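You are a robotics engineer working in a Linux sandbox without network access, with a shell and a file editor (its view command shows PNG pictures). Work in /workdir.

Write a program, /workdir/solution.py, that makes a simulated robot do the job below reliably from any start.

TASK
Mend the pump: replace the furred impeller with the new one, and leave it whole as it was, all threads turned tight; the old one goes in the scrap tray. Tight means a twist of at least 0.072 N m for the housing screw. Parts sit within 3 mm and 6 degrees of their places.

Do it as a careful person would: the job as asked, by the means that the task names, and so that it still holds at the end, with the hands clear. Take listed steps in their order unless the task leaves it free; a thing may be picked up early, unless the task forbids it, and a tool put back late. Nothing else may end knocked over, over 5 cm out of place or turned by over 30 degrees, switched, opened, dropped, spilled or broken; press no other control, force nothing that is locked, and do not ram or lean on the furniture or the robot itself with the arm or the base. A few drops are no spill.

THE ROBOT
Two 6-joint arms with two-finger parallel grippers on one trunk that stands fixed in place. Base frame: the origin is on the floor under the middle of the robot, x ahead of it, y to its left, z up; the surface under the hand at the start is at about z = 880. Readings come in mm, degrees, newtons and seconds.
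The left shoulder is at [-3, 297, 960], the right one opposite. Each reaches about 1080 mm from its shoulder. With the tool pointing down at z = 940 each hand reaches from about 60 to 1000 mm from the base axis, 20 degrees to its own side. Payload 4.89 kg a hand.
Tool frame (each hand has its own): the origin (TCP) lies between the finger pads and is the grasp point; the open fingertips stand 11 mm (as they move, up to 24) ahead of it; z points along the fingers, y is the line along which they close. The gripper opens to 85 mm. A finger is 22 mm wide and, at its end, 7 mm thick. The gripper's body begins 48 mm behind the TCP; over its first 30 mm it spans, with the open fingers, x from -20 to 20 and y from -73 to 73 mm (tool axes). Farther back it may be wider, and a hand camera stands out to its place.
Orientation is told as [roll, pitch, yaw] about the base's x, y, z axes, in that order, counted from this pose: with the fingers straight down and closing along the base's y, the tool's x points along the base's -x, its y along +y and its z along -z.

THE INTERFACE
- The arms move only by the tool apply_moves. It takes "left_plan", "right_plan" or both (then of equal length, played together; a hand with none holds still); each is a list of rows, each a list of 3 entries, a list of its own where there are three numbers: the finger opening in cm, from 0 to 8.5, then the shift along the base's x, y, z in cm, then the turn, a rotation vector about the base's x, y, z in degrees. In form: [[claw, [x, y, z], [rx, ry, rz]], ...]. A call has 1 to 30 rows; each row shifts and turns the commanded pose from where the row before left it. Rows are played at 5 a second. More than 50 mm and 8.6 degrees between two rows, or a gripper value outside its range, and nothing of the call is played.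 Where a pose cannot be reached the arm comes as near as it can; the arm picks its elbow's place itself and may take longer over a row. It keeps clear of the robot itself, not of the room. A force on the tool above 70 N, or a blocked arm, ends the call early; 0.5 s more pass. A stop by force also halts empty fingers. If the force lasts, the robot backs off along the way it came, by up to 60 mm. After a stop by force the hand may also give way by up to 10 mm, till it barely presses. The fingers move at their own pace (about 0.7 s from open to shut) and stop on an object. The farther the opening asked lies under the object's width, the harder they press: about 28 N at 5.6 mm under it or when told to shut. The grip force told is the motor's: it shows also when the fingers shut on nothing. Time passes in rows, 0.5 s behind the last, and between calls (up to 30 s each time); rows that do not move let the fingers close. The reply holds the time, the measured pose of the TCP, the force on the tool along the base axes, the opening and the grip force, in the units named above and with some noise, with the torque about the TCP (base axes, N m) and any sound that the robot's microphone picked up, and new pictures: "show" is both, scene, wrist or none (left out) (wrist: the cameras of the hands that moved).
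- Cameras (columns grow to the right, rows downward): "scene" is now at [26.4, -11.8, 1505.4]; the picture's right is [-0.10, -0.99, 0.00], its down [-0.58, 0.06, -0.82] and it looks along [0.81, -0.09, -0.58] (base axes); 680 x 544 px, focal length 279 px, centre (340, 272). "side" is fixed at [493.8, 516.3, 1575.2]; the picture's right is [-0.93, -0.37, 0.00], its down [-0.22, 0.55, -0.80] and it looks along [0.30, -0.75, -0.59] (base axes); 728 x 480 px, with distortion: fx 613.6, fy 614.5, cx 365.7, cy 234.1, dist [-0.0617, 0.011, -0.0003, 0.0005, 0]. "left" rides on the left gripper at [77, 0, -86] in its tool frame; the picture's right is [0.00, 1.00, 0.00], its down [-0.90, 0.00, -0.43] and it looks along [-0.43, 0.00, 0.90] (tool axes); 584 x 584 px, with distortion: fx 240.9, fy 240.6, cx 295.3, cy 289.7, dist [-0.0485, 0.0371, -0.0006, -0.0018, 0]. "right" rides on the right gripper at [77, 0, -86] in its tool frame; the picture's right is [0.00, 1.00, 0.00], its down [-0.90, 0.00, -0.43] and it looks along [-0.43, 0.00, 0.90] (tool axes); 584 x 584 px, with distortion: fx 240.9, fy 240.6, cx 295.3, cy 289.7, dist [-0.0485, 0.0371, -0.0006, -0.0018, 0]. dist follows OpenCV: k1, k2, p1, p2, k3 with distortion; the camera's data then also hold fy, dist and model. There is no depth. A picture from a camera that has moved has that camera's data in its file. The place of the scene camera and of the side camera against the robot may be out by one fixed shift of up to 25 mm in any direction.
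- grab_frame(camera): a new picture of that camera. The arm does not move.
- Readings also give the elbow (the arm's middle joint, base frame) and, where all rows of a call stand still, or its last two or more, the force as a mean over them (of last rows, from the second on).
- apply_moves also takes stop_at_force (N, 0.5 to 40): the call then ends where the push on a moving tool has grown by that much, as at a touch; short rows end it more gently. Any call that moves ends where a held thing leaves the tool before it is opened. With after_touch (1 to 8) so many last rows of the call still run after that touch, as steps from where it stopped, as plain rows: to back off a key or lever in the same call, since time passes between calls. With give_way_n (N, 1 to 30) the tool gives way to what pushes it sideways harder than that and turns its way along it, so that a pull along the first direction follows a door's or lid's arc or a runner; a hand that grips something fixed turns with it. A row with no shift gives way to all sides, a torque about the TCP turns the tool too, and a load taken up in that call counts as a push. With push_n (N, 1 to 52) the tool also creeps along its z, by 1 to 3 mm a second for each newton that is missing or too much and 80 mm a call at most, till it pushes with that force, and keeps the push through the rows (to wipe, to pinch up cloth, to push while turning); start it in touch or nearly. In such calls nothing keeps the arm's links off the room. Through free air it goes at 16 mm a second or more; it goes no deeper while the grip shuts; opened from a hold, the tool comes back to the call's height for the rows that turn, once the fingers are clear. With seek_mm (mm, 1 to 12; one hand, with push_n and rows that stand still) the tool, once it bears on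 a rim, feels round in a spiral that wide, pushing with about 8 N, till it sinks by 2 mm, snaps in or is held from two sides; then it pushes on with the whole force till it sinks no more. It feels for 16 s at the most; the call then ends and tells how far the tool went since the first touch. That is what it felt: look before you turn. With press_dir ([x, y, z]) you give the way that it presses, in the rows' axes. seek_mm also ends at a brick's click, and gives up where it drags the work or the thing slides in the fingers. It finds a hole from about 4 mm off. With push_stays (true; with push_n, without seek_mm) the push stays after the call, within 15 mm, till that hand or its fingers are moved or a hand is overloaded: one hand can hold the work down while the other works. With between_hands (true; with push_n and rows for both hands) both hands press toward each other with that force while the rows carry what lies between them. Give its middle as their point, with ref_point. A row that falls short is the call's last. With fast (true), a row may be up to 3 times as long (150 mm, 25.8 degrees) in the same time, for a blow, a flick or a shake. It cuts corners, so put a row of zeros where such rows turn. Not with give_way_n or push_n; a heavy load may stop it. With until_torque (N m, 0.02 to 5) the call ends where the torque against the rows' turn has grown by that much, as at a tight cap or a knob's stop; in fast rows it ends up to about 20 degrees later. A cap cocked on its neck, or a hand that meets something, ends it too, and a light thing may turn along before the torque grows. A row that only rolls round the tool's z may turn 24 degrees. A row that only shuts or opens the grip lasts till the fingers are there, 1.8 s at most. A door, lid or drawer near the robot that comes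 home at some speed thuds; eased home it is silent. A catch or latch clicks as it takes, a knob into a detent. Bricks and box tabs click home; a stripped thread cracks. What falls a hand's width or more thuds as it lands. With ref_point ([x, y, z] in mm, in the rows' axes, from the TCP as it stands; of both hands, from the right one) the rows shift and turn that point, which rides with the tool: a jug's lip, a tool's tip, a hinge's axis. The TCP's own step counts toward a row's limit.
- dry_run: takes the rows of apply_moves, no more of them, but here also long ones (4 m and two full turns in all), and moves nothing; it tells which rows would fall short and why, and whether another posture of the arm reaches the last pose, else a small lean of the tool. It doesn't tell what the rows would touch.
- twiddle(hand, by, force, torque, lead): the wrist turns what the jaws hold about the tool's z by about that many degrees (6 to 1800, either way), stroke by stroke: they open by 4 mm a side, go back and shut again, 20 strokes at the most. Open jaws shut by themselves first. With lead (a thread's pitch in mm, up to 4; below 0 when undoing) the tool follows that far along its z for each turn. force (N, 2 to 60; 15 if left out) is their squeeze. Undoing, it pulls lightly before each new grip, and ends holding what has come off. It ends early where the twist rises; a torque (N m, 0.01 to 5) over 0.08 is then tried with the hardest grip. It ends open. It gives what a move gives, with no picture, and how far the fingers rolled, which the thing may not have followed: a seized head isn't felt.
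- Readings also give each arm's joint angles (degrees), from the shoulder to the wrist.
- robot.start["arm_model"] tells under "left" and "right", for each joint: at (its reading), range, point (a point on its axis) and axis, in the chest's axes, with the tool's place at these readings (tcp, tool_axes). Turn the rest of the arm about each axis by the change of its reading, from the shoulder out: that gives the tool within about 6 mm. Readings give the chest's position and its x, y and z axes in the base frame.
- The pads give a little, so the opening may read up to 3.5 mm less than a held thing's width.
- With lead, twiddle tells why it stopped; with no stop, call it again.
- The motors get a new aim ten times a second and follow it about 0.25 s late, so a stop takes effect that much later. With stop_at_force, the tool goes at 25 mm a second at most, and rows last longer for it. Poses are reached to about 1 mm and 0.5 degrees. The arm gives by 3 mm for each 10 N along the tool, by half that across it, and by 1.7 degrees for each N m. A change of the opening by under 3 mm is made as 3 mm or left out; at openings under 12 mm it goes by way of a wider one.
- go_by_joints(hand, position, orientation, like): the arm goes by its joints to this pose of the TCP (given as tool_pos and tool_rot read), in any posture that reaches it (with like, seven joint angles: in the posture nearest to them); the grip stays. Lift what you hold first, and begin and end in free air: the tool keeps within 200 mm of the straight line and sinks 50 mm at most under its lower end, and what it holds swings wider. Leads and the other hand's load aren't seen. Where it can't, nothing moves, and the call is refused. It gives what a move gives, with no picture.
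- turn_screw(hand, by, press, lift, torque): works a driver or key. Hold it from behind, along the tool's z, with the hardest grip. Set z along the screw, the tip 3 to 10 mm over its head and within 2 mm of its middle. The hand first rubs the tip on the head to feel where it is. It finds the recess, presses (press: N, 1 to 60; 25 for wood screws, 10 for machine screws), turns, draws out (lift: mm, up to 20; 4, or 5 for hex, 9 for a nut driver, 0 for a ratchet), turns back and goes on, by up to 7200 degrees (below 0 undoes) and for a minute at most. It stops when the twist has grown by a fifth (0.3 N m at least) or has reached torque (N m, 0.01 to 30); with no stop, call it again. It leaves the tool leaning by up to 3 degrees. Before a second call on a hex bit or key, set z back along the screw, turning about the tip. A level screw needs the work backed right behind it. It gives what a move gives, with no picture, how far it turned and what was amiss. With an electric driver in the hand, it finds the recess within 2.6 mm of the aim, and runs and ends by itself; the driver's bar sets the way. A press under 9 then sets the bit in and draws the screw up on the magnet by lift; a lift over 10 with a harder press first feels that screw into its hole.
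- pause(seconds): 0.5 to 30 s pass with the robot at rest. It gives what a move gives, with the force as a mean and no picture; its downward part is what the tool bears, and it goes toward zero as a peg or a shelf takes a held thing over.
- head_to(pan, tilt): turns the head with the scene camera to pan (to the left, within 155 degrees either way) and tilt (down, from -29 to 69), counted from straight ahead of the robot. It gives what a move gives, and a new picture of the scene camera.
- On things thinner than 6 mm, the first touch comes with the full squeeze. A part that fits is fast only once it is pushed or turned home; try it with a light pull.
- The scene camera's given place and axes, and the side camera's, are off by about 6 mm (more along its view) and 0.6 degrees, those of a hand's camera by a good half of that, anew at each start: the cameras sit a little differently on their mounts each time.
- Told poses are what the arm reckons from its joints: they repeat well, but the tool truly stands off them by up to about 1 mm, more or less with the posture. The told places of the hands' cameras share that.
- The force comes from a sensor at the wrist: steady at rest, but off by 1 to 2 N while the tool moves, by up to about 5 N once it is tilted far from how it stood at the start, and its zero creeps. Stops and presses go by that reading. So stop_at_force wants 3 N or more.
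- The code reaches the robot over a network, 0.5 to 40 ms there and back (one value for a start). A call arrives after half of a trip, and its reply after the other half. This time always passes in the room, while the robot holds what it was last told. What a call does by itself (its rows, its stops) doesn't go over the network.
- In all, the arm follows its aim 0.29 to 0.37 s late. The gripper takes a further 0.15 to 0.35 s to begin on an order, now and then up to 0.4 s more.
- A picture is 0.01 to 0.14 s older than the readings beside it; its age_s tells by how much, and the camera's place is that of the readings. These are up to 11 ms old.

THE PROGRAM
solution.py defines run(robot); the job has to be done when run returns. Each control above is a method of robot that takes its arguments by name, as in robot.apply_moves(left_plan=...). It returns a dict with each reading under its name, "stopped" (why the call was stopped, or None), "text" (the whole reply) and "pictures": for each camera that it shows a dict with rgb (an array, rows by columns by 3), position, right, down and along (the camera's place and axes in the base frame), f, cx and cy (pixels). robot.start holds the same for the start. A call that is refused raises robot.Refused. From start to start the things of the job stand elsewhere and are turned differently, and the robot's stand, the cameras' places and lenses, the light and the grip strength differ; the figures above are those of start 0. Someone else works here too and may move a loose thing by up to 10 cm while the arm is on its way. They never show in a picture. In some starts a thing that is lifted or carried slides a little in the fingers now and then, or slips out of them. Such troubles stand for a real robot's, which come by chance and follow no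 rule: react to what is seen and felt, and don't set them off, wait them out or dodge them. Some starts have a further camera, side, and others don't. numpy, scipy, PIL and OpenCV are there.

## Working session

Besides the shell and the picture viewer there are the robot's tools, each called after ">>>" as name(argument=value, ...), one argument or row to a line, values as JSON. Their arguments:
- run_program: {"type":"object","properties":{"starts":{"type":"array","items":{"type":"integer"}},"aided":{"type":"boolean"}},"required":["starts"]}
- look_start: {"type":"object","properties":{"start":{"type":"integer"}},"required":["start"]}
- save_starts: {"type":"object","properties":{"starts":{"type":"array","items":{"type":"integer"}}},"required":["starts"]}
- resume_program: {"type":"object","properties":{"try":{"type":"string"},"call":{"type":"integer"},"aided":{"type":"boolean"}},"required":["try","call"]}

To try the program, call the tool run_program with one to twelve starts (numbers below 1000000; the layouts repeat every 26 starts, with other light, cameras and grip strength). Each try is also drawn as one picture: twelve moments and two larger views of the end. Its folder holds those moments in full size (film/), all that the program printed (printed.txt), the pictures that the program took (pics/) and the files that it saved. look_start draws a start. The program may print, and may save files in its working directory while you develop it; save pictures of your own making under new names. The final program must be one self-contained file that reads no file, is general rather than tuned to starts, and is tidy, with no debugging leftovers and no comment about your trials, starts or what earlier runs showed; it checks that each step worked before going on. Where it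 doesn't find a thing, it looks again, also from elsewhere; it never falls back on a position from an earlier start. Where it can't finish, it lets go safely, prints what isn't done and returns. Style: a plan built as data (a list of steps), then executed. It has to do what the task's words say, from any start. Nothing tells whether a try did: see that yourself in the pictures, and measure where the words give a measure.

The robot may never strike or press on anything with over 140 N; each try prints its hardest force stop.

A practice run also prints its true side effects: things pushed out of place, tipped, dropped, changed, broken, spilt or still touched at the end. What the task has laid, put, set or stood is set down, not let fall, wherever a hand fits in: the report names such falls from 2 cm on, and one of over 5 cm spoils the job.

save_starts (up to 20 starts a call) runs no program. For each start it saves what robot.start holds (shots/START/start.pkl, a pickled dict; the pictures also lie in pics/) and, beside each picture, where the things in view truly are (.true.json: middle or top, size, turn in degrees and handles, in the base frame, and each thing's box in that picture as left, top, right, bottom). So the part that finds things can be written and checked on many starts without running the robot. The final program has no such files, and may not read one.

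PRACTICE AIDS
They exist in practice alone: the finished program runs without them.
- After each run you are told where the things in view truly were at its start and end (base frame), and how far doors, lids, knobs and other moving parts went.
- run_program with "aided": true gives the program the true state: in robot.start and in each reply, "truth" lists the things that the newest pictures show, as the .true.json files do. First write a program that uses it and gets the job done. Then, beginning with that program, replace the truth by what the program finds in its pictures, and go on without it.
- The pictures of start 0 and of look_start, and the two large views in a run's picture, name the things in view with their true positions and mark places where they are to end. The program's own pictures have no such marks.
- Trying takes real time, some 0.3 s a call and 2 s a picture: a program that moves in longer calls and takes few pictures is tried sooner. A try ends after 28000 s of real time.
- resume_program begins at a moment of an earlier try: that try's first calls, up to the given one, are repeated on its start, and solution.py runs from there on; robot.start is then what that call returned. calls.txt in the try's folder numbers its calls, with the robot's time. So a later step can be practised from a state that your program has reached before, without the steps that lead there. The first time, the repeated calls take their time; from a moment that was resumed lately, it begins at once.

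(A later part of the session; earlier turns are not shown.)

```bash
cd /workdir && wc -l src/*.py dev/*.py && cat src/10_geom.py src/20_vision.py src/30_shapes.py
```

```text
    98 src/10_geom.py
   250 src/20_vision.py
   194 src/30_shapes.py
   267 src/40_motion.py
   188 src/50_bench.py
   326 src/60_screws.py
   208 src/70_job.py
    39 src/80_run.py
    40 dev/ba0.py
    39 dev/cam.py
    31 dev/core.py
    56 dev/dbg.py
    11 dev/ed.py
    20 dev/exp1.py
    44 dev/kin.py
    61 dev/lib0.py
   120 dev/mock.py
    19 dev/mont.py
    10 dev/strokes.py
    17 dev/t1.py
    22 dev/t10.py
    29 dev/t11.py
    17 dev/t12.py
    39 dev/t13.py
    15 dev/t14.py
    15 dev/t15.py
    11 dev/t16.py
    23 dev/t17.py
    17 dev/t18.py
     5 dev/t2.py
    12 dev/t3.py
    20 dev/t4.py
    11 dev/t5.py
    25 dev/t6.py
    11 dev/t7.py
    28 dev/t8.py
     8 dev/t9.py
    30 dev/tune.py
    18 dev/v.py
  2394 total
import math
from contextlib import contextmanager

import cv2
import numpy as np
from scipy.spatial.transform import Rotation

# ---------------------------------------------------------------------------
# Geometry (mm and degrees throughout)
# ---------------------------------------------------------------------------

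X, Y, Z = np.eye(3)
DOWN = np.diag([-1.0, 1.0, -1.0])  # the tool's axes at orientation [0, 0, 0]


class Trouble(Exception):
    """A step did not work out."""


def vec(*values):
    return np.array(values, float)


def unit(v):
    return v / np.linalg.norm(v, axis=-1, keepdims=True)


def norm(v):
    return float(np.linalg.norm(v))


def turn(rotvec):
    return cv2.Rodrigues(np.radians(np.asarray(rotvec, float)))[0]


def rotvec(matrix):
    return Rotation.from_matrix(matrix).as_rotvec(degrees=True)


def swing(a, b):
    """The shortest turn that takes direction a to direction b."""
    axis = np.cross(unit(a), unit(b))
    if norm(axis) < 1e-9:
        return np.eye(3)
    return turn(unit(axis) * angle_between(a, b))


def angle_between(a, b):
    return math.degrees(math.atan2(norm(np.cross(a, b)), a @ b))


def heading(v):
    return math.degrees(math.atan2(v[1], v[0]))


def wrap(angle, period=360.0):
    return (angle + period / 2) % period - period / 2


class Pose:
    """A rigid transform: pose @ pose composes, pose(points) maps points."""

    def __init__(self, p=(0, 0, 0), R=None):
        self.p = np.array(p, float)
        self.R = np.eye(3) if R is None else R

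    def __matmul__(self, other):
        return Pose(self(other.p), self.R @ other.R)

    def __call__(self, points):
        return np.asarray(points, float) @ self.R.T + self.p

    def inverse(self):
        return Pose(-self.R.T @ self.p, self.R.T)

    def shifted(self, by):
        return Pose(self.p + by, self.R)

    def turned(self, matrix, about):
        return Pose(about + matrix @ (self.p - about), matrix @ self.R)

    def nudged(self, six):
        """Shifted and turned in its own axes."""
        return self @ Pose(six[:3], turn(six[3:]))

    @property
    def yaw(self):
        return heading(self.R[:, 0])

    @property
    def tilt(self):
        return angle_between(self.R[:, 2], Z)


def upright(p, yaw=0.0):
    return Pose(p, turn(Z * yaw))


# ---------------------------------------------------------------------------
# Pictures, and fitting the edges of known shapes to them
# ---------------------------------------------------------------------------


CAMERA = Pose((77.0, 0.0, -85.5), np.array([[0, -0.9026, -0.4305], [1, 0, 0], [0, -0.4305, 0.9026]]))


class View:
    """One picture with its lens and the pose of its camera."""

    def __init__(self, picture, tcp=None, mount=np.zeros(6), grippers=()):
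        self.rgb = picture["rgb"]
        self.grippers = grippers  # the pose and the opening of each
        self.smooth = cv2.GaussianBlur(self.rgb.astype(np.float32), (0, 0), 0.6)
        axes = np.array([picture["right"], picture["down"], picture["along"]], float).T
        self.told = Pose(picture["position"], Rotation.from_matrix(axes).as_matrix())
        if tcp is not None:  # a hand's camera: tie it to the reading that the hand moves by
            self.told.p = tcp - self.told.R @ (CAMERA.R.T @ -CAMERA.p)
        self.pose = self.told.nudged(mount)
        self.focal = vec(picture["f"], picture.get("fy", picture["f"]))
        self.centre = vec(picture["cx"], picture["cy"]) - PIXEL_OFFSET
        self.dist = np.array(picture.get("dist", np.zeros(5)), float)

    def lens(self, q):
        """Pixels of points in the camera's frame; far outside for those out of sight."""
        xy = np.clip(q[..., :2] / np.maximum(q[..., 2:], 1.0), -1.6, 1.6)
        x, y = xy[..., 0], xy[..., 1]
        k1, k2, p1, p2, k3 = self.dist
        r = x * x + y * y
        bent = np.stack([x * k + 2 * p1 * x * y + p2 * (r + 2 * x * x),
                         y * k + p1 * (r + 2 * y * y) + 2 * p2 * x * y], -1)
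        return np.where(q[..., 2:] > 1.0, bent * self.focal + self.centre, -1000.0)

    def pixels(self, points):
        return self.lens(self.pose.inverse()(points))

    def ray(self, pixel):
        matrix = np.array([[self.focal[0], 0, self.centre[0]], [0, self.focal[1], self.centre[1]], [0, 0, 1]])
        x, y = cv2.undistortPointsIter(np.array(pixel, float).reshape(1, 1, 2), matrix, self.dist,
                                       None, None, (3, 30, 1e-9)).ravel()
        return unit(self.pose.R @ vec(x, y, 1))

    def inside(self, pixels, margin=2.0):
        limit = vec(*self.rgb.shape[1::-1]) - 1 - margin
        return np.all((pixels > margin) & (pixels < limit), axis=-1)

    def colours(self, pixels):
        """Colours at a two-dimensional array of pixels."""
        return cv2.remap(self.smooth, pixels.astype(np.float32), None, cv2.INTER_CUBIC,
                         borderMode=cv2.BORDER_REPLICATE)

    def flat(self, xs, ys, z):  #D
        pixels = self.pixels(np.stack(np.broadcast_arrays(xs[:, None], ys[None, :], z), -1))  #D
        return self.colours(pixels), self.inside(pixels)  #D

    def past_grippers(self, shape, pose):
        """The shape of a thing at that pose, without the edges that a gripper hides."""
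        def visible(eye):
            samples = whole = shape(eye)
            for tool, opening in self.grippers:
                in_tool = tool.inverse() @ pose
                samples = unhidden(samples, eye, lambda points: in_gripper(in_tool(points), opening))
            return samples if len(samples) > len(whole) / 4 else whole
        return visible


# An edge sample is a row of 12: point, tangent, outward direction, and the mix
# of colours in which the inner side is the brighter one (zeros: unknown).
ANY = vec(0, 0, 0)
LIGHT = vec(0.2, 0.3, 0.5)
WARM = vec(0.5, 0.2, -1.2)
RED = vec(0.8, -0.9, 0.0)
BLUE = vec(-0.8, 0.0, 1.0)


def edge(points, tangents, outward, mix):
    return np.hstack(np.broadcast_arrays(points, tangents, outward, mix))


def line(a, b, outward, mix=ANY, gap=3.0):
    a, b = np.array(a, float), np.array(b, float)
    count = max(2, int(norm(b - a) / gap))
    share = (np.arange(count)[:, None] + 0.5) / count
    return edge(a + share * (b - a), unit(b - a), np.array(outward, float), mix)


def circle(centre, radius, mix=ANY, count=48, axes=(X, Y)):
    angles = np.linspace(0, 2 * np.pi, count, endpoint=False)[:, None]
    out = np.cos(angles) * axes[0] + np.sin(angles) * axes[1]
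    along = np.cos(angles) * axes[1] - np.sin(angles) * axes[0]
    return edge(np.array(centre, float) + radius * out, along, out, mix)


def rectangle(half_x, half_y, z, mix=ANY, gap=3.0, corner=2.0):
    a, b = half_x - corner, half_y - corner
    return np.vstack([line((s * half_x, -b, z), (s * half_x, b, z), s * X, mix, gap) for s in (-1, 1)]
                     + [line((-a, s * half_y, z), (a, s * half_y, z), s * Y, mix, gap) for s in (-1, 1)])


def spokes(count, inner, outer, half_width, z, mix):
    """Both long edges of spokes round the z axis, of which one lies along y."""
    rows = []
    for angle in np.arange(count) * 360 / count:
        across, along, _ = turn(Z * angle).T
        rows += [line(z * Z + inner * along + s * half_width * across, z * Z + outer * along + s * half_width * across,
                      s * across, mix) for s in (-1, 1)]
    return np.vstack(rows)


def flanks(eye, profile, mix=ANY, gap=3.0):
    """Both outlines of a body round the z axis; profile lists (z, radius)."""
    toward = unit(eye * vec(1, 1, 0))
    across = np.cross(Z, toward)
    rows = []
    for (z0, r0), (z1, r1) in zip(profile, profile[1:]):
        slope = (r1 - r0) / (z1 - z0)
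        facing = (r0 + slope * (eye[2] - z0)) / norm(eye[:2])
        if abs(facing) < 0.95:
            for side in (-1, 1):
                out = facing * toward + side * math.sqrt(1 - facing ** 2) * across
                rows.append(line(out * r0 + z0 * Z, out * r1 + z1 * Z, out, mix, gap))
    return np.vstack(rows) if rows else np.zeros((0, 12))


def faces_eye(samples, eye):
    return np.sum((eye - samples[:, :3]) * samples[:, 6:9], axis=1) > 0


def within(profile, points):
    """Which points lie inside a body round the z axis."""
    heights, radii = np.array(profile, float).T
    return np.hypot(points[..., 0], points[..., 1]) < np.interp(points[..., 2], heights, radii - 0.5, 0, 0)


def in_gripper(points, opening):
    """Which points in a tool's frame lie in its gripper, with a margin."""
    x, y, z = np.abs(points[..., 0]), np.abs(points[..., 1]), points[..., 2]
    fingers = (y > opening / 2 - 1) & (y < opening / 2 + 13 + 0.7 * np.maximum(-z, 0)) & (z < 26)
    return np.where(z > -46, fingers & (x < np.where(z > -16, 14, 22)), (x < 40) & (y < 60) & (z > -250))


def unhidden(samples, eye, solid):
    """The samples that the eye sees; solid(points) tells which points lie inside something."""
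    way = eye - samples[:, :3]
    length = np.linalg.norm(way, axis=1, keepdims=True)
    steps = np.hstack([np.minimum(np.geomspace(2, 60, 24), length - 30), np.maximum(length - np.arange(30, 160, 4), 2)])
    return samples[~solid(samples[:, None, :3] + steps[..., None] * unit(way)[:, None]).any(axis=1)]


def in_picture(view, seen, samples):
    """Pixels and outward normals of edge samples; seen maps them to the camera's frame."""
    pixels = view.lens(seen(samples[:, :3]))
    along = view.lens(seen(samples[:, :3] + 0.5 * samples[:, 3:6])) - pixels
    out = view.lens(seen(samples[:, :3] + 0.5 * samples[:, 6:9])) - pixels
    normals = along[:, ::-1] * vec(1, -1) / np.maximum(np.linalg.norm(along, axis=1, keepdims=True), 1e-9)
    return pixels, normals * np.sign(np.sum(normals * out, axis=1, keepdims=True))


def contrast(step, mix):
    """How well colour steps (inner minus outer; samples, places, 3) suit their edges."""
    return np.where(mix.any(axis=1)[:, None], np.einsum("nkc,nc->nk", step, mix),
                    np.sqrt(np.mean(step ** 2, axis=-1)))


def find_edges(view, seen, samples, reach, floor=5.0):
    """For each sample the best edge within reach pixels: (its pixel, normal, found or not)."""
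    pixels, normals = in_picture(view, seen, samples)
    offsets = np.arange(-reach - 1, reach + 1.01, 0.5)
    strip = pixels[:, None] + offsets[None, :, None] * normals[:, None]
    sideways = (normals[:, ::-1] * vec(0.8, -0.8))[:, None]
    profile = (view.colours(strip - sideways) + view.colours(strip) + view.colours(strip + sideways)) / 3
    score = contrast(profile[:, :-2] - profile[:, 2:], samples[:, 9:])
    before, here, after = score[:, :-2], score[:, 1:-1], score[:, 2:]
    offsets = offsets[2:-2]
    peaks = np.where((here >= before) & (here > after) & (here > floor),
                     np.sqrt(np.abs(here)) * np.exp(-0.5 * (offsets / reach) ** 2), 0)
    best = (np.arange(len(samples)), peaks.argmax(axis=1))
    bend = np.minimum(before[best] - 2 * here[best] + after[best], -1e-6)
    shift = offsets[best[1]] + np.clip(0.25 * (before[best] - after[best]) / bend, -0.5, 0.5)
    found = (peaks[best] > 0) & view.inside(pixels, reach + 2)
    return pixels + shift[:, None] * normals, normals, found


def fit(terms, spread, reaches=(5, 4, 3, 2, 1.5)):
    """Fit unknowns that start at zero and are expected within their spread.

    A term is (view, shape, seen): shape(eye) gives the edge samples of a thing in its own
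    frame, and seen(unknowns) its pose in the camera's frame. Gives the unknowns and, for
    each term, the share of its samples that lie on an edge."""
    spread = np.array(spread, float)
    free = np.flatnonzero(spread > 0)
    x = np.zeros(len(spread))
    for reach in reaches:
        matches = []
        for view, shape, seen in terms:
            samples = shape(seen(x).inverse().p)
            goal, normals, found = find_edges(view, seen(x), samples, reach)
            matches.append((view, seen, samples[found, :3], goal[found], normals[found], len(samples)))

        def misses(x):
            return [np.sum((view.lens(seen(x)(points)) - goal) * normals, axis=1)
                    for view, seen, points, goal, normals, _ in matches]

        for _ in range(4):
            miss = np.concatenate(misses(x))
            slopes = np.array([(np.concatenate(misses(x + 0.01 * step)) - miss) / 0.01
                               for step in np.eye(len(x))[free]])
            weights = 1 / (1 + (miss / (0.25 * reach)) ** 2) ** 2
            x[free] -= np.linalg.solve((slopes * weights) @ slopes.T + np.diag(spread[free] ** -2),
                                       (slopes * weights) @ miss + x[free] / spread[free] ** 2)
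    return x, [np.sum(np.abs(miss) < 0.8) / match[-1] for miss, match in zip(misses(x), matches)]


SEEN = 0.5  # the share of a thing's edges that must be found
LEVEL = vec(10, 10, 0, 0, 0, 10)  # spread of a thing that stands at a known height


def fit_pose(views, shape, guess, spread=LEVEL, reaches=(5, 4, 3, 2, 1.5)):
    """The pose of one thing near a guess, and the share of its edges found in the worst view."""
    terms = [(view, view.past_grippers(shape, guess),
              lambda x, start=view.pose.inverse() @ guess: start.nudged(x)) for view in views]
    x, shares = fit(terms, spread, reaches)
    return guess.nudged(x), float(min(shares))


def scan(view, shape, guess, turns, span, gap):
    """The poses that suit the picture best: the guess, turned in each way and shifted on a level grid."""
    line_up = np.arange(-(span // gap), span // gap + 1) * gap
    shifts = np.stack(np.broadcast_arrays(line_up[:, None], line_up[None, :], 0.0), -1).reshape(-1, 3)
    poses = [Pose(guess.p, matrix @ guess.R) for matrix in turns]
    scores = []
    for pose in poses:
        samples = shape(pose.inverse()(view.pose.p))
        samples = samples[np.linspace(0, len(samples) - 1, min(len(samples), 90)).astype(int)]
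        inner, outer = (view.pixels(pose(samples[:, None, :3] + s * 0.6 * gap * samples[:, None, 6:9]) + shifts)
                        for s in (-1, 1))
        step = (view.colours(inner) - view.colours(outer)) * view.inside(inner)[..., None]
        scores.append(np.tanh(contrast(step, samples[:, 9:]) / 15).mean(axis=0))
    best, which = np.max(scores, axis=0), np.argmax(scores, axis=0)
    square = best.reshape(len(line_up), -1)
    peaks = np.flatnonzero(square == cv2.dilate(square, np.ones((5, 5))))
    return [poses[which[i]].shifted(shifts[i]) for i in peaks[np.argsort(-best[peaks])]]


def yaws(step, limit):
    return [turn(Z * angle) for angle in np.arange(-limit, limit, step)]


# ---------------------------------------------------------------------------
# The things of the job. Each frame lies in the middle of the thing's underside
# (the board's: on its top, under the pump), with x away from the pump's outlet.
# ---------------------------------------------------------------------------

PIXEL_OFFSET = 0.5
TABLE_TOP = 880.0
BOARD_MIDDLE, BOARD_HALF, BOARD_THICK = vec(10, 0, 0), (85.0, 280.0), 10.0
PLATE_TOP = 66.0  # the motor's face, over the board
FLANGE_HALF, FLANGE_THICK = (50.0, 56.0), 5.0
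BOWL_RADIUS, BOWL_TOP = 39.0, 58.7
INLET_RADIUS, INLET_BORE, INLET_TOP = 16.0, 11.8, 84.1
SCREWS = (vec(0, 48, 0), vec(0, -48, 0))
PINS = (vec(36, 44, 11.1), vec(36, -44, 11.1))
SHAFT_TOP = 21.5
TRAY_HALF, TRAY_FLOOR, TRAY_TOP = (60.0, 47.5), 4.0, 28.0

HOUSING = [(0, BOWL_RADIUS), (BOWL_TOP, BOWL_RADIUS), (BOWL_TOP + 0.1, INLET_RADIUS), (INLET_TOP, INLET_RADIUS)]
STRAINER = [(0, 30), (33, 30), (33.1, 8), (50, 8)]
IMPELLER = [(0, 25), (12, 25), (12.1, 8), (27, 8)]
TRAY = [(0, TRAY_HALF[1]), (TRAY_TOP, TRAY_HALF[1])]
PUMP = [(0, 75), (PLATE_TOP + 5, 75), (PLATE_TOP + BOWL_TOP, 42), (PLATE_TOP + INLET_TOP, 18)]

# The driver's frame lies in its handle's end, with z toward the tip.
BUTT = [(0, 6), (1, 10), (3, 13.3), (6, 15.4), (16.3, 16.3)]
GRIP = [(16.3, 16.3), (54, 16.1), (66, 14.6), (77.5, 12.4)]
COLLAR = [(77.5, 12.4), (84, 12.1), (93, 13.2), (98, 12.4), (101, 9.4), (102, 5)]
SHAFT = [(102.1, 2.9), (189, 2.9)]
BIT = [(189, 2.8), (200, 2.7), (202.5, 2.0), (204.5, 0.8)]
DRIVER = BUTT + GRIP + COLLAR + SHAFT + BIT
TIP = vec(0, 0, 204.5)


def board_shape(eye):
    outline = rectangle(*BOARD_HALF, 0.0, WARM, gap=6.0)
    outline[:, :3] += BOARD_MIDDLE
    outline[faces_eye(outline, eye), 2] = -BOARD_THICK
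    return unhidden(outline, eye, lambda points: within(PUMP, points))


def housing_shape(eye):
    flange = rectangle(*FLANGE_HALF, FLANGE_THICK, LIGHT)
    flange = flange[(flange[:, 0] > -49) | (np.abs(flange[:, 1]) > 18)]
    flange[faces_eye(flange, eye), 2] = 0.3
    samples = np.vstack([flange, circle(BOWL_TOP * Z, BOWL_RADIUS, count=72),
                         flanks(eye, [(FLANGE_THICK + 3, BOWL_RADIUS), (BOWL_TOP - 2, BOWL_RADIUS)], gap=5.0)])
    return np.vstack([unhidden(samples, eye, lambda points: within(HOUSING, points)),
                      circle(INLET_TOP * Z, INLET_BORE, -LIGHT)])


def driver_shape(eye):
    rows = [flanks(eye, BUTT, RED, 1.0), flanks(eye, GRIP, -LIGHT), flanks(eye, COLLAR, RED, 1.0),
            flanks(eye, SHAFT, ANY, 4.0), flanks(eye, BIT, -LIGHT, 1.0)]
    for (z, radius), out, mix in ((GRIP[0], Z, RED), (GRIP[-1], -Z, RED), (BIT[0], -Z, -LIGHT)):
        ring = circle(z * Z, radius, mix, 36)
        ring = ring[np.sum(unit((eye - ring[:, :3]) * vec(1, 1, 0)) * ring[:, 6:9], axis=1) > 0.5]
        ring[:, 6:9] = out
        rows.append(ring)
    return unhidden(np.vstack(rows), eye, lambda points: within(DRIVER, points))


def handle_shape(eye):
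    samples = driver_shape(eye)
    return samples[samples[:, 2] < SHAFT[0][0]]


def plate_shape(eye):
    outline = rectangle(*FLANGE_HALF, 0.0, BLUE)
    return np.vstack([outline[~faces_eye(outline, eye)]]
                     + [circle(screw, 2.8, -LIGHT, 12) for screw in SCREWS]
                     + [circle(pin, 2.3, LIGHT, 12) for pin in PINS])


def bare_plate_shape(eye):
    return np.vstack([plate_shape(eye), circle(SHAFT_TOP * Z, 3.1, LIGHT, 36)])


def strainer_shape(eye):
    rim = circle(31 * Z, 29.7, BLUE)
    rim[faces_eye(rim, eye), 2] = 3.0
    samples = np.vstack([rim, circle(30.5 * Z, 26.4, -BLUE), spokes(8, 12, 25, 2.35, 32.6, BLUE),
                         flanks(eye, [(6, 29.7), (30, 29.7)], BLUE), flanks(eye, [(35, 8), (49, 8)], BLUE)])
    return unhidden(samples, eye, lambda points: within([(33, 8.5), (50, 8.5)], points))


def impeller_shape(eye, mix=LIGHT):
    samples = np.vstack([circle(3 * Z, 25.1, mix, 60), spokes(6, 11, 23.5, 1.3, 12, LIGHT)])
    return np.vstack([unhidden(samples, eye, lambda points: within([(0, 8.5), (27, 8.5)], points)),
                      circle(27 * Z, 8.1, LIGHT, 20), circle(27 * Z, 3.0, -LIGHT, 16)])


def old_impeller_shape(eye):
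    return impeller_shape(eye, ANY)


def tray_shape(eye):
    rim = rectangle(*TRAY_HALF, TRAY_TOP, RED, gap=4.0, corner=10.0)
    rim[faces_eye(rim, eye), 2] = 10.0
    return rim


def fingers_shape(eye):
    """The outline of the wide open fingers' pads, in the tool's frame."""
    rows = []
    for s in (-1, 1):
        rows += [line((8.5, s * 44.5, 11), (8.5, s * 48, 11), X, -LIGHT, 0.4),
                 line((5.5, s * 42.75, 11), (-5, s * 42.75, 11), -s * Y, -LIGHT, 1.0),
                 line((-10.3, s * 42.5, 4), (-10.3, s * 42.5, -23), -X, -LIGHT, 2.0),
                 line((9, s * 50.65, 9), (9, s * 50.65, 3), s * Y, -LIGHT, 1.0)]
    return np.vstack(rows)


class Thing:
    """Something to look for, which looks the same when turned by its fold."""

    gap, spread = 4.0, vec(10, 10, 1, 0.2, 0.2, 10)
    slide, least_slide = vec(2, 0.5, 2, 0.3, 3, 0.5), 2.0  # how it may move in a grip, and what can be seen of that
    lying, middle = np.eye(3), vec(0, 0, 15)

    def __init__(self, name, shape, profile, fold, hue=(0.0, 1.0), juts=()):
        self.name, self.shape, self.profile, self.fold = name, shape, profile, fold
        self.radius, self.height = max(radius for _, radius in profile), profile[-1][0]
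        self.hue = hue  # the range of blue / (red + blue) on its top
        self.pose = None  # where it was last seen
        self.outline = np.vstack([circle(z * Z, radius) for z, radius in profile] + list(juts))[:, :3]

    def turns(self):
        return yaws(7.5, self.fold / 2)

    def fit(self, views, guess, spread):
        """Its pose near a guess, and the share of its edges that were found."""
        pose, share = fit_pose(views, self.shape, guess, spread)
        top = views[-1].pixels(pose(circle(self.height * Z, 5.5, count=12)[None, :, :3]))
        red, _, blue = np.maximum(views[-1].colours(top)[0].mean(axis=0), 1)
        log('      fit', self.name, pose.p, round(pose.yaw, 1), round(pose.tilt, 1), 'share', share, 'hue', float(blue / (red + blue)))  #D
        return pose, share * (self.hue[0] <= blue / (red + blue) <= self.hue[1])

    def detect(self, view, place, span):
        """Its best fit in a picture, within the span round a place."""
        guesses = scan(view, self.shape, Pose(place, self.lying), self.turns(), span, self.gap)[:5]
        return max((self.fit([view], guess, self.spread) for guess in guesses), key=lambda found: found[1])

    def hull(self):
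        """Points round it, in the base frame."""
        return self.pose(self.outline)

    def fall(self, pose):
        """Reckon where it is after it has slipped out of a hand at that pose."""
        self.pose = Pose((*(pose(self.middle) - self.lying @ self.middle)[:2], TABLE_TOP + 5), self.lying)


class Part(Thing):
    """A part of the pump, which is gripped from above by its stem."""

    def __init__(self, name, shape, profile, fold, depth, **more):
        super().__init__(name, shape, profile, fold, **more)
        self.depth = depth  # how far it must rise to come free
        self.tips, self.width = profile[-2][0] + 2.5, 2 * profile[-1][1]


class SmallPart(Part):
    """A light round part, which may lie tilted over an edge."""

    gap, spread = 2.5, vec(10, 10, 1, 10, 10, 10)

    def turns(self):
        tilts = [np.eye(3)] + [turn(matrix @ X * 19) for matrix in yaws(45, 180)]
        return [tilt @ matrix for tilt in tilts for matrix in yaws(15, self.fold / 2)]


class Driver(Thing):
    """The screwdriver. After a fall it may lean on something, or stand in a screw."""

    spread, lying, middle = vec(10, 10, 10, 10, 10, 0), turn(X * 93.2), vec(0, 0, 80)
    slide, least_slide = vec(0, 0.5, 3, 0.5, 2, 0), 1.4
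    # By how much the tip points down, and how high the handle's end is over the table.
    attitudes = ((3, 22), (78, 283), (-17, 17), (86, 287), (68, 272), (25, 100), (0, 95), (-38, 17), (48, 170))

    def detect(self, view, place, span):
        best = (None, 0.0)
        for pitch, height in self.attitudes:
            start = Pose((*place[:2], TABLE_TOP + height), turn(X * (90 + pitch)))
            step = 9 / max(0.2, math.cos(math.radians(pitch)))
            for guess in scan(view, handle_shape, start, yaws(step, 180), span, 5.5)[:3]:
                guess = fit_pose([view], handle_shape, guess, self.spread, (8, 6, 4, 3))[0]
                best = max(best, self.fit([view], guess, self.spread), key=lambda found: found[1])
            if best[1] > 0.6:
                break
        return best

    def fall(self, pose):
        super().fall(pose)
        if pose.tilt > 160:
            self.pose = pose
```

```bash
cd /workdir && cat src/40_motion.py src/50_bench.py
```

```text
# ---------------------------------------------------------------------------
# The arms
# ---------------------------------------------------------------------------

OPEN, SHUT = 85.0, 0.0
SWIFT, CARRY, SLOW = 45.0, 30.0, 8.0  # mm a row
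STILL = (np.zeros(3), np.zeros(3))
LEAST_ELBOW = 13.0
LEAST_WIDTH = 11.0  # of anything that is held
FINGERTIPS = 23.0  # ahead of the TCP, when nearly shut


def pointing(direction, yaw):
    """Tool axes: turned by yaw while pointing down, then swung to the direction."""
    return swing(-Z, direction) @ turn(Z * yaw) @ DOWN


def leaning(yaw, lean):
    """Tool axes that point down and, by lean, toward yaw; the fingers close level."""
    return turn(Z * yaw) @ turn(-Y * lean) @ DOWN


class Bumped(Trouble):
    """A hand has met something in what was taken for free air."""


class Arm:
    """The arm's joints, to tell beforehand what it reaches."""

    def __init__(self, model, chest):
        self.at = np.array(model["at"], float)
        self.limits = np.array(model["range"], float).T
        self.points = chest(model["point"])
        self.axes = np.array(model["axis"], float) @ chest.R.T
        self.tool = chest @ Pose(model["tcp"], np.array(model["tool_axes"], float).T)

    def solve(self, goal):
        """Joint angles for a pose of the tool, or None."""
        angles = self.at.copy()
        for _ in range(50):
            link, points, axes = Pose(), [], []
            for point, axis, change in zip(self.points, self.axes, angles - self.at):
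                points.append(link(point))
                axes.append(link.R @ axis)
                link = link @ Pose().turned(turn(axis * change), point)
            tool = link @ self.tool
            miss = np.r_[goal.p - tool.p, 300 * np.radians(rotvec(goal.R @ tool.R.T))]
            if norm(miss) < 0.3:
                return angles
            slopes = np.vstack([np.cross(axes, tool.p - points).T, 300 * np.array(axes).T])
            step = np.degrees(slopes.T @ np.linalg.solve(slopes @ slopes.T + 100 * np.eye(6), miss))
            angles += step * min(1.0, 20 / np.abs(step).max())
            angles[6] = wrap(angles[6])
            angles[:6] = np.clip(angles, *self.limits)[:6]
        return None

    def reaches(self, *goals):
        solutions = map(self.solve, goals)
        return all(angles is not None and angles[3] > LEAST_ELBOW for angles in solutions)

    def bearing(self, point):
        """The direction in which the arm reaches out to a point."""
        return heading(point - self.points[0])

    def drawn_in(self, pose):
        """The pose, shifted toward the shoulder as far as it takes to reach it."""
        inward = -turn(Z * self.bearing(pose.p)) @ X
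        for distance in range(0, 400, 5):
            if self.reaches(pose.shifted(distance * inward)):
                return pose.shifted(distance * inward)
        raise Trouble("a place is out of the arm's reach")


def gripper(readings, name):
    """The pose and the opening of a gripper."""
    axes = Rotation.from_euler("xyz", readings[f"{name}_tool_rot"], degrees=True).as_matrix() @ DOWN
    return Pose(readings[f"{name}_tool_pos"], axes), float(readings[f"{name}_opening"])


class Hand:
    """One gripper: what it is told, what it reads and what its camera sees."""

    def __init__(self, robot, name, readings):
        self.robot, self.name, self.readings = robot, name, readings
        chest = Pose(readings["chest position"], np.array(readings["chest axes"], float).T)
        self.arm = Arm(readings["arm_model"][name], chest)
        self.side = 1 if name == "left" else -1
        self.aim = self.pose
        self.claw = min(OPEN, self.opening)
        self.mount = np.zeros(6)  # how its camera sits off the told place
        self.load = self.held = None  # the thing that it holds, and that thing's pose in the tool's frame
        self.seen = None  # that pose as its own camera last saw it

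    def read(self, what):
        return np.array(self.readings[f"{self.name}_{what}"], float)

    @property
    def pose(self):
        return gripper(self.readings, self.name)[0]

    @property
    def opening(self):
        return gripper(self.readings, self.name)[1]

    @property
    def force(self):
        return self.read("wrist_force")

    @property
    def twist(self):
        """The torque against a roll about the tool's z axis."""
        return float(-self.read("wrist_torque") @ self.pose.R[:, 2])

    @property
    def wrist(self):
        return float(self.read("joint angles")[6])

    def yaw_of(self, pose):
        """The pose's yaw, counted so that the wrist gets there without passing its end."""
        bearing = self.arm.bearing(pose.p)
        return bearing + wrap(heading(-(swing(pose.R[:, 2], -Z) @ pose.R)[:, 0]) - bearing)

    def steps_to(self, start, goal, pace):
        """Rows (shift, turn) of a straight way."""
        yaws = self.yaw_of(start), self.yaw_of(goal)
        angle = math.hypot(angle_between(start.R[:, 2], goal.R[:, 2]), yaws[1] - yaws[0])
        count = max(1, math.ceil(norm(goal.p - start.p) / pace), math.ceil(angle / min(8.0, pace / 3)))
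        while True:
            axes = [pointing(start.R[:, 2] * (1 - t) + goal.R[:, 2] * t, yaws[0] * (1 - t) + yaws[1] * t)
                    for t in np.linspace(0, 1, count + 1)]
            turns = [rotvec(b @ a.T) for a, b in zip(axes, axes[1:])]
            if max(map(norm, turns)) < 8.5:
                return [((goal.p - start.p) / count, by) for by in turns]
            count += 1

    def plan(self, steps):
        return [[self.claw / 10, [float(v) for v in shift / 10], [float(v) for v in by]] for shift, by in steps]

    def follow(self, steps):
        for shift, by in steps:
            self.aim = Pose(self.aim.p + shift, turn(by) @ self.aim.R)

    def play(self, steps, **options):
        """Play rows; gives why they were stopped, or None."""
        for first in range(0, len(steps), 30):
            part = steps[first:first + 30]
            last = first + 30 >= len(steps)
            extra = {key: value for key, value in options.items() if last or key != "show"}
            self.readings.update(self.robot.apply_moves(**{f"{self.name}_plan": self.plan(part)}, **extra))
            self.follow(part)
            if self.readings["stopped"]:
                self.aim = self.pose
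                log('   STOP', self.name, self.readings['t'], self.readings['stopped'][:150])  #D
            if self.load and (self.opening < LEAST_WIDTH or "left the tool" in str(self.readings["stopped"])):
                lost, self.load = self.load, None
                lost.fall(self.pose @ self.held)
                raise Trouble(f"the {lost.name} has slipped out of the {self.name} hand")
            if self.readings["stopped"]:
                return self.readings["stopped"]
        return None

    def way(self, goals, pace):
        starts = (self.aim,) + tuple(goals)
        return [step for start, goal in zip(starts, goals) for step in self.steps_to(start, goal, pace)]

    def move(self, *goals, pace=SWIFT, claw=None, rest=0, **options):
        """Go through the poses in free air."""
        self.claw = self.claw if claw is None else claw
        stopped = self.play(self.way(goals, pace) + [STILL] * rest, **options)
        if stopped:
            raise Bumped(f"the {self.name} hand was stopped on its way: {stopped}")
        if norm(self.pose.p - self.aim.p) > 6:
            self.aim = self.pose
            raise Trouble(f"the {self.name} hand fell short of its goal")

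    def settle(self, goal, pace=CARRY):
        """Go to a pose and take out what the arm is left off it."""
        self.move(goal, pace=pace, rest=2)
        for _ in range(2):
            if norm(self.pose.p - goal.p) < 0.4 and norm(rotvec(self.pose.R @ goal.R.T)) < 0.15:
                break
            self.aim = self.pose
            self.move(goal, rest=2)
        self.aim = self.pose

    def feel(self, shift, force=5.0, pace=4.0):
        """Move till the tool meets something; tells whether it did."""
        start = self.aim
        if not self.play(self.way([start.shifted(shift)], pace), stop_at_force=force):
            return False
        self.aim = start.shifted(unit(shift) * ((self.pose.p - start.p) @ unit(shift)))
        return True

    def about(self, point, steps, **options):
        """Play rows that shift and turn a point that is fixed in the tool's frame."""
        goal = self.aim(point) + sum(shift for shift, _ in steps)
        stopped = self.play(steps, ref_point=[float(v) for v in self.aim.R @ point], **options)
        if not stopped:
            self.aim = self.aim.shifted(goal - self.aim(point))
        return stopped

    def take_up(self, thing, pose):
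        self.load, self.held = thing, self.pose.inverse() @ pose

    def grip(self, width):
        """Shut the fingers on something about that wide."""
        self.claw = SHUT
        self.play([STILL])
        self.play([STILL])
        st(self, 'grip')  #D
        if abs(self.opening - width) > 4.0:
            raise Trouble(f"the {self.name} hand has not got hold")

    def release(self, claw):
        self.load, self.claw = None, claw
        self.play([STILL])
        if self.opening < claw - 6:
            self.play([STILL] * 3)

    def look(self, *goals, pace=SWIFT, claw=None):
        """Go through the poses, come to rest and take a picture."""
        self.move(*goals, pace=pace, claw=claw, rest=2 if goals else 1, show="wrist")
        return self.view()

    def view(self):
        save(self)  #D
        return View(self.readings["pictures"][self.name], self.pose.p, self.mount,
                    [gripper(self.readings, name) for name in ("left", "right")])

    def sight_load(self, view, guess):
        """Fit the load in a picture of the hand's own camera; gives the share of its edges that were found."""
        pads = Pose(Z * 12)
        start = view.pose.inverse() @ self.pose

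        def held(x):
            return pads.nudged(x) @ pads.inverse() @ guess

        shape = view.past_grippers(self.load.shape, self.pose @ guess)
        x, (share,) = fit([(view, shape, lambda x: start @ held(x))], self.load.slide, (6, 4, 3, 2, 1.5))
        self.seen = held(x)
        return share

    def load_has_slid(self, view):
        """Compare a picture of the load with the one before, and follow the load if it has slid."""
        before = self.seen
        share = self.sight_load(view, before)
        ends = np.array([(0, 0, 0), (0, 0, self.load.height)])
        jump = max(map(norm, self.seen(ends) - before(ends)))
        log('      in hand', self.load.name, 'jump', jump, self.seen(ends)[1] - before(ends)[1], share)  #D
        if share < SEEN / 2:
            self.seen = before
            raise Trouble(f"the {self.load.name} has moved in the fingers")
        if jump > self.load.least_slide:
            self.held = self.seen @ before.inverse() @ self.held
        return jump > self.load.least_slide


def backed(pose, distance):
    return pose.shifted(-distance * pose.R[:, 2])


def sighting(target, distance, axes, pixel_down=-0.15):
    """The tool's pose from which its camera sees the target a little over the picture's middle."""
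    way = axes @ CAMERA.R @ unit(vec(0, pixel_down, 1))
    return Pose(target - distance * way - axes @ CAMERA.p, axes)


# ---------------------------------------------------------------------------
# The bench: where things are, and ways between them
# ---------------------------------------------------------------------------

HEADROOM = 14.0
FENCE = 150.0  # the hands keep before this line behind the pump
# Looks for a thing: how far round its last place to search, from how far, at what yaw, and how far aside.
SEARCHES = ((110, 230, 45, 0), (110, 230, -45, 0), (260, 400, 0, 0), (110, 230, 0, 0), (260, 400, 50, 0),
            (260, 400, -50, 0), (260, 400, 0, 250), (260, 400, 0, -250))


def fits_in(tool, width, obstacles):
    """Whether a hand at that pose keeps clear of the obstacles as it shuts on something that wide."""
    points = tool.inverse()(obstacles)[:, None] + np.vstack([5 * np.eye(3), -5 * np.eye(3)])
    near_camera = np.linalg.norm(points - CAMERA.p, axis=-1) < 30
    return not (in_gripper(points, width + 20) | in_gripper(points, width) | near_camera).any()


class Bench:
    """The main hand does the work; the helper passes the screwdriver and holds it meanwhile."""

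    def __init__(self, robot):
        self.robot = robot
        self.readings = dict(robot.start)
        self.left, self.right = (Hand(robot, name, self.readings) for name in ("left", "right"))
        self.main, self.helper = self.right, self.left
        self.board = self.pump = None
        self.overview = []  # pictures of the whole board
        self.headroom = HEADROOM
        self.housing = Part("housing", housing_shape, HOUSING, 360, 57,
                            juts=[rectangle(*FLANGE_HALF, 14.0), line((-68, 0, 35), (-39, 0, 35), Z)])
        self.strainer = SmallPart("strainer", strainer_shape, STRAINER, 45, 27)
        self.old = SmallPart("furred impeller", old_impeller_shape, IMPELLER, 60, 27, hue=(0.0, 0.41))
        self.new = SmallPart("new impeller", impeller_shape, IMPELLER, 60, 27, hue=(0.41, 0.6))
        self.tray = Thing("scrap tray", tray_shape, TRAY, 180, hue=(0.0, 0.4), juts=[rectangle(*TRAY_HALF, TRAY_TOP)])
        self.driver = Driver("screwdriver", driver_shape, DRIVER, 360)

    def other(self, hand):
        return self.left if hand is self.right else self.right

    def standing(self):
        things = (self.housing, self.strainer, self.old, self.new, self.tray, self.driver)
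        return [thing for thing in things if thing.pose and thing not in (self.left.load, self.right.load)]

    def obstacles(self, but):
        """Points on the motor, on the things that stand about, and on the fence."""
        motor = [rectangle(*FLANGE_HALF, z, gap=6.0)[:, :3] for z in (0, -15, -30, -45)] + [np.array(PINS)]
        fence = [line((FENCE, -300, z), (FENCE, 300, z), X, gap=15.0)[:, :3] for z in range(0, 200, 20)]
        points = [self.pump(np.vstack(motor)), self.board(np.vstack(fence))]
        points += [thing.hull() for thing in self.standing()
                   if thing is not but and (but is self.driver or norm((thing.pose.p - self.pump.p)[:2]) > 10)]
        return np.vstack(points)

    def clear_height(self, hand):
        """The height of the TCP at which the hand and the part in it pass over everything."""
        tops = [thing.hull()[:, 2].max() for thing in self.standing()]
        top = max(tops + [self.board.p[2] + PLATE_TOP + SHAFT_TOP])
        return top + self.headroom + FINGERTIPS + (hand.load.tips + 2 if isinstance(hand.load, Part) else 0)

    def way_over(self, hand, goal):
        """Poses that lead the hand up, across and down to a goal."""
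        height = self.clear_height(hand)
        return [hand.arm.drawn_in(pose.shifted(Z * (height - pose.p[2])))
                for pose in (hand.aim, goal) if pose.p[2] < height - 1] + [goal]

    def park(self, hand):
        place = Pose((610, 370 * hand.side, 1170), DOWN)
        if norm(hand.aim.p - place.p) > 3:
            hand.move(*self.way_over(hand, place) if self.board else [place], pace=CARRY if hand.load else SWIFT)

    def look_at(self, hand, target, distance, yaw):
        """A picture from above; yaw counts from the direction in which the arm reaches out."""
        lean = 30 if target[2] > self.pump.p[2] + INLET_TOP else 0
        pose = sighting(target, distance, leaning(hand.arm.bearing(target) + yaw, lean))
        pose.p[2] = max(pose.p[2], self.clear_height(hand))
        return hand.look(*self.way_over(hand, hand.arm.drawn_in(pose)), claw=None if hand.load else OPEN)

    def find_board(self):
        """Find the board roughly with the head's camera, and choose the main hand."""
        self.park(self.left)
        self.park(self.right)
        for pan, tilt in ((0, 40), (30, 40), (-30, 40), (0, 55), (0, 28)):
            view = View(self.robot.head_to(pan=pan, tilt=tilt)["pictures"]["scene"])
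            ahead = view.pose.R[:, 2]
            middle = view.pose.p + ahead * (TABLE_TOP + BOARD_THICK - view.pose.p[2]) / ahead[2]
            guess = scan(view, board_shape, Pose(middle), yaws(4, 44), 400, 10.0)[0]
            board, share = fit_pose([view], board_shape, guess, vec(20, 20, 20, 1, 1, 5))
            log('board', board.p, board.yaw, share)  #D
            if share > 0.6:
                self.board = upright((*board.p[:2], middle[2]), board.yaw)
                self.housing.pose = self.pump = self.board.shifted(Z * PLATE_TOP)
                self.main, self.helper = (self.right, self.left) if board.p[1] < 5 else (self.left, self.right)
                return
        raise Trouble("the pump's board is not in sight")

    def calibrate(self, hand):
        """Find how the hand's camera sits, from its own fingers, the board and the housing."""
        self.park(self.other(hand))
        hand.mount = np.zeros(6)
        views = [self.look_at(hand, self.board(Z * 60), 340, 0)]
        guess = scan(views[0], board_shape, self.board, yaws(1.5, 7), 80, 4.0)[0]
        views += [self.look_at(hand, guess(Z * 60), 260, yaw * hand.side) for yaw in (-60, 60)]
        terms = []
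        for view in views:
            def board_seen(x, view=view):
                return view.told.nudged(x[:6]).inverse() @ guess.nudged(x[6:12])
            terms += [(view, board_shape, board_seen),
                      (view, housing_shape, lambda x, seen=board_seen: seen(x) @ Pose(Z * PLATE_TOP).nudged(x[12:])),
                      (view, fingers_shape, lambda x: CAMERA.nudged(x[:6]).inverse())]
        x, shares = fit(terms, [4, 4, 4, 0.4, 0.4, 0.4, 10, 10, 10, 0.1, 0.1, 5, 2, 2, 0, 0, 0, 2],
                        (16, 12, 9, 7, 5, 4, 3, 2, 1.5, 1.5))
        log('calib', hand.name, guess.p - self.board.p, x, np.array(shares))  #D
        board = guess.nudged(x[6:12])
        self.board = upright(board.p, board.yaw)
        if np.reshape(shares, (3, 3)).mean(axis=0).min() < SEEN:
            raise Trouble(f"the {hand.name} camera does not see the pump on its board")
        hand.mount = x[:6]
        self.housing.pose = self.pump = self.board @ Pose(Z * PLATE_TOP).nudged(x[12:])
        self.overview = views
        for view in views:
            view.pose = view.told.nudged(hand.mount)

    def note_places(self):
        """Find the loose things in the pictures of the whole board; a closer look follows before each is used."""
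        self.strainer.pose = self.old.pose = self.pump
        for thing, side in ((self.new, -1), (self.driver, -1), (self.tray, 1)):
            place = self.board(vec(-10, 150 * side, 0))
            pose, share = max((thing.detect(view, place, 130) for view in self.overview), key=lambda found: found[1])
            thing.pose = pose if share >= SEEN else Pose(place, thing.lying)
            log('noted', thing.name, pose.p - self.board.p, pose.yaw, share)  #D

    def locate(self, thing, hand):
        """Find a thing, first where it was and then farther afield; gives a picture with it near the middle."""
        for span, distance, yaw, aside in SEARCHES:
            for _ in range(2):
                place, target = thing.pose.p, thing.pose(thing.middle)
                if span > 200:
                    place = target = self.board(vec(-50, target[1] - self.board.p[1] + aside, -BOARD_THICK / 2))
                view = self.look_at(hand, target, distance, yaw * -hand.side)
                pose, share = thing.fit([view], thing.pose, thing.spread)
                if share < 0.65:
                    pose, share = thing.detect(view, place, span)
                if share < SEEN and isinstance(thing, Part):
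                    pose, share = thing.detect(view, self.pump.p, 50)
                if share < SEEN:
                    break
                thing.pose = pose
                if distance < 300 and norm(pose(thing.middle) - target) < 30:
                    return view
                span, distance = SEARCHES[0][:2]
        raise Trouble(f"the {thing.name} is not to be found")

    def confirm(self, thing, views):
        """Fix a thing's pose from pictures taken from different sides."""
        pose, share = thing.fit(views, thing.pose, np.where(thing.spread > 0, 6.0, 0))
        if share < 0.8 * SEEN:
            raise Trouble(f"the {thing.name} is no longer where it was seen")
        floors = self.board.p[2] + vec(-BOARD_THICK, 0, PLATE_TOP)
        floor = floors[np.argmin(np.abs(floors - pose.p[2]))]
        if pose.tilt < 3 and abs(floor - pose.p[2]) < 2:
            pose, _ = thing.fit(views, upright((*pose.p[:2], floor), pose.yaw), LEVEL)
        thing.pose = pose

    def free_place(self, part):
        """A bare spot for a part on the table before the board."""
        hand, front = self.main, BOARD_MIDDLE[0] - BOARD_HALF[0]
        half = np.array(FLANGE_HALF if part is self.housing else (part.radius + 8,) * 2) + 5
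        wanted = vec(front - half[0] - 10, 0 if part is self.housing else 130, -BOARD_THICK)
        grid = np.stack(np.broadcast_arrays(np.arange(front - 200, front, 2.0)[:, None],
                                            np.arange(-270, 270, 2.0)[None, :], -BOARD_THICK), -1)
        target = self.board(wanted)
        for yaw in (0, 30, -30):
            view = self.look_at(hand, target, 380, self.board.yaw - hand.arm.bearing(target) + yaw)
            pixels = view.pixels(self.board(grid))
            picture = np.log(np.maximum(view.colours(pixels), 0) + 20)
            rough = cv2.morphologyEx(picture, cv2.MORPH_GRADIENT, np.ones((3, 3))).max(axis=2) > 0.16
            off = picture - np.median(picture[-40:].reshape(-1, 3), axis=0)
            bare = ~rough & (np.abs(off.mean(axis=2)) < 0.6) & (np.ptp(off, axis=2) < 0.2) & view.inside(pixels)
            room = cv2.erode(bare.astype(np.uint8), np.ones(np.ceil(half).astype(int)), borderValue=0) > 0
            cv2.imwrite(f'free{_n[0]}.png', np.vstack([view.colours(pixels)[..., ::-1], np.dstack([bare * 255, room * 255, rough * 255])]))  #D
            spots = grid[room]
            if len(spots):
                spot = spots[np.argmin(np.linalg.norm(spots - wanted, axis=1))]
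                log('place', part.name, spot)  #D
                return upright(self.board(spot), self.pump.yaw)
        raise Trouble(f"there is no free place for the {part.name}")
```

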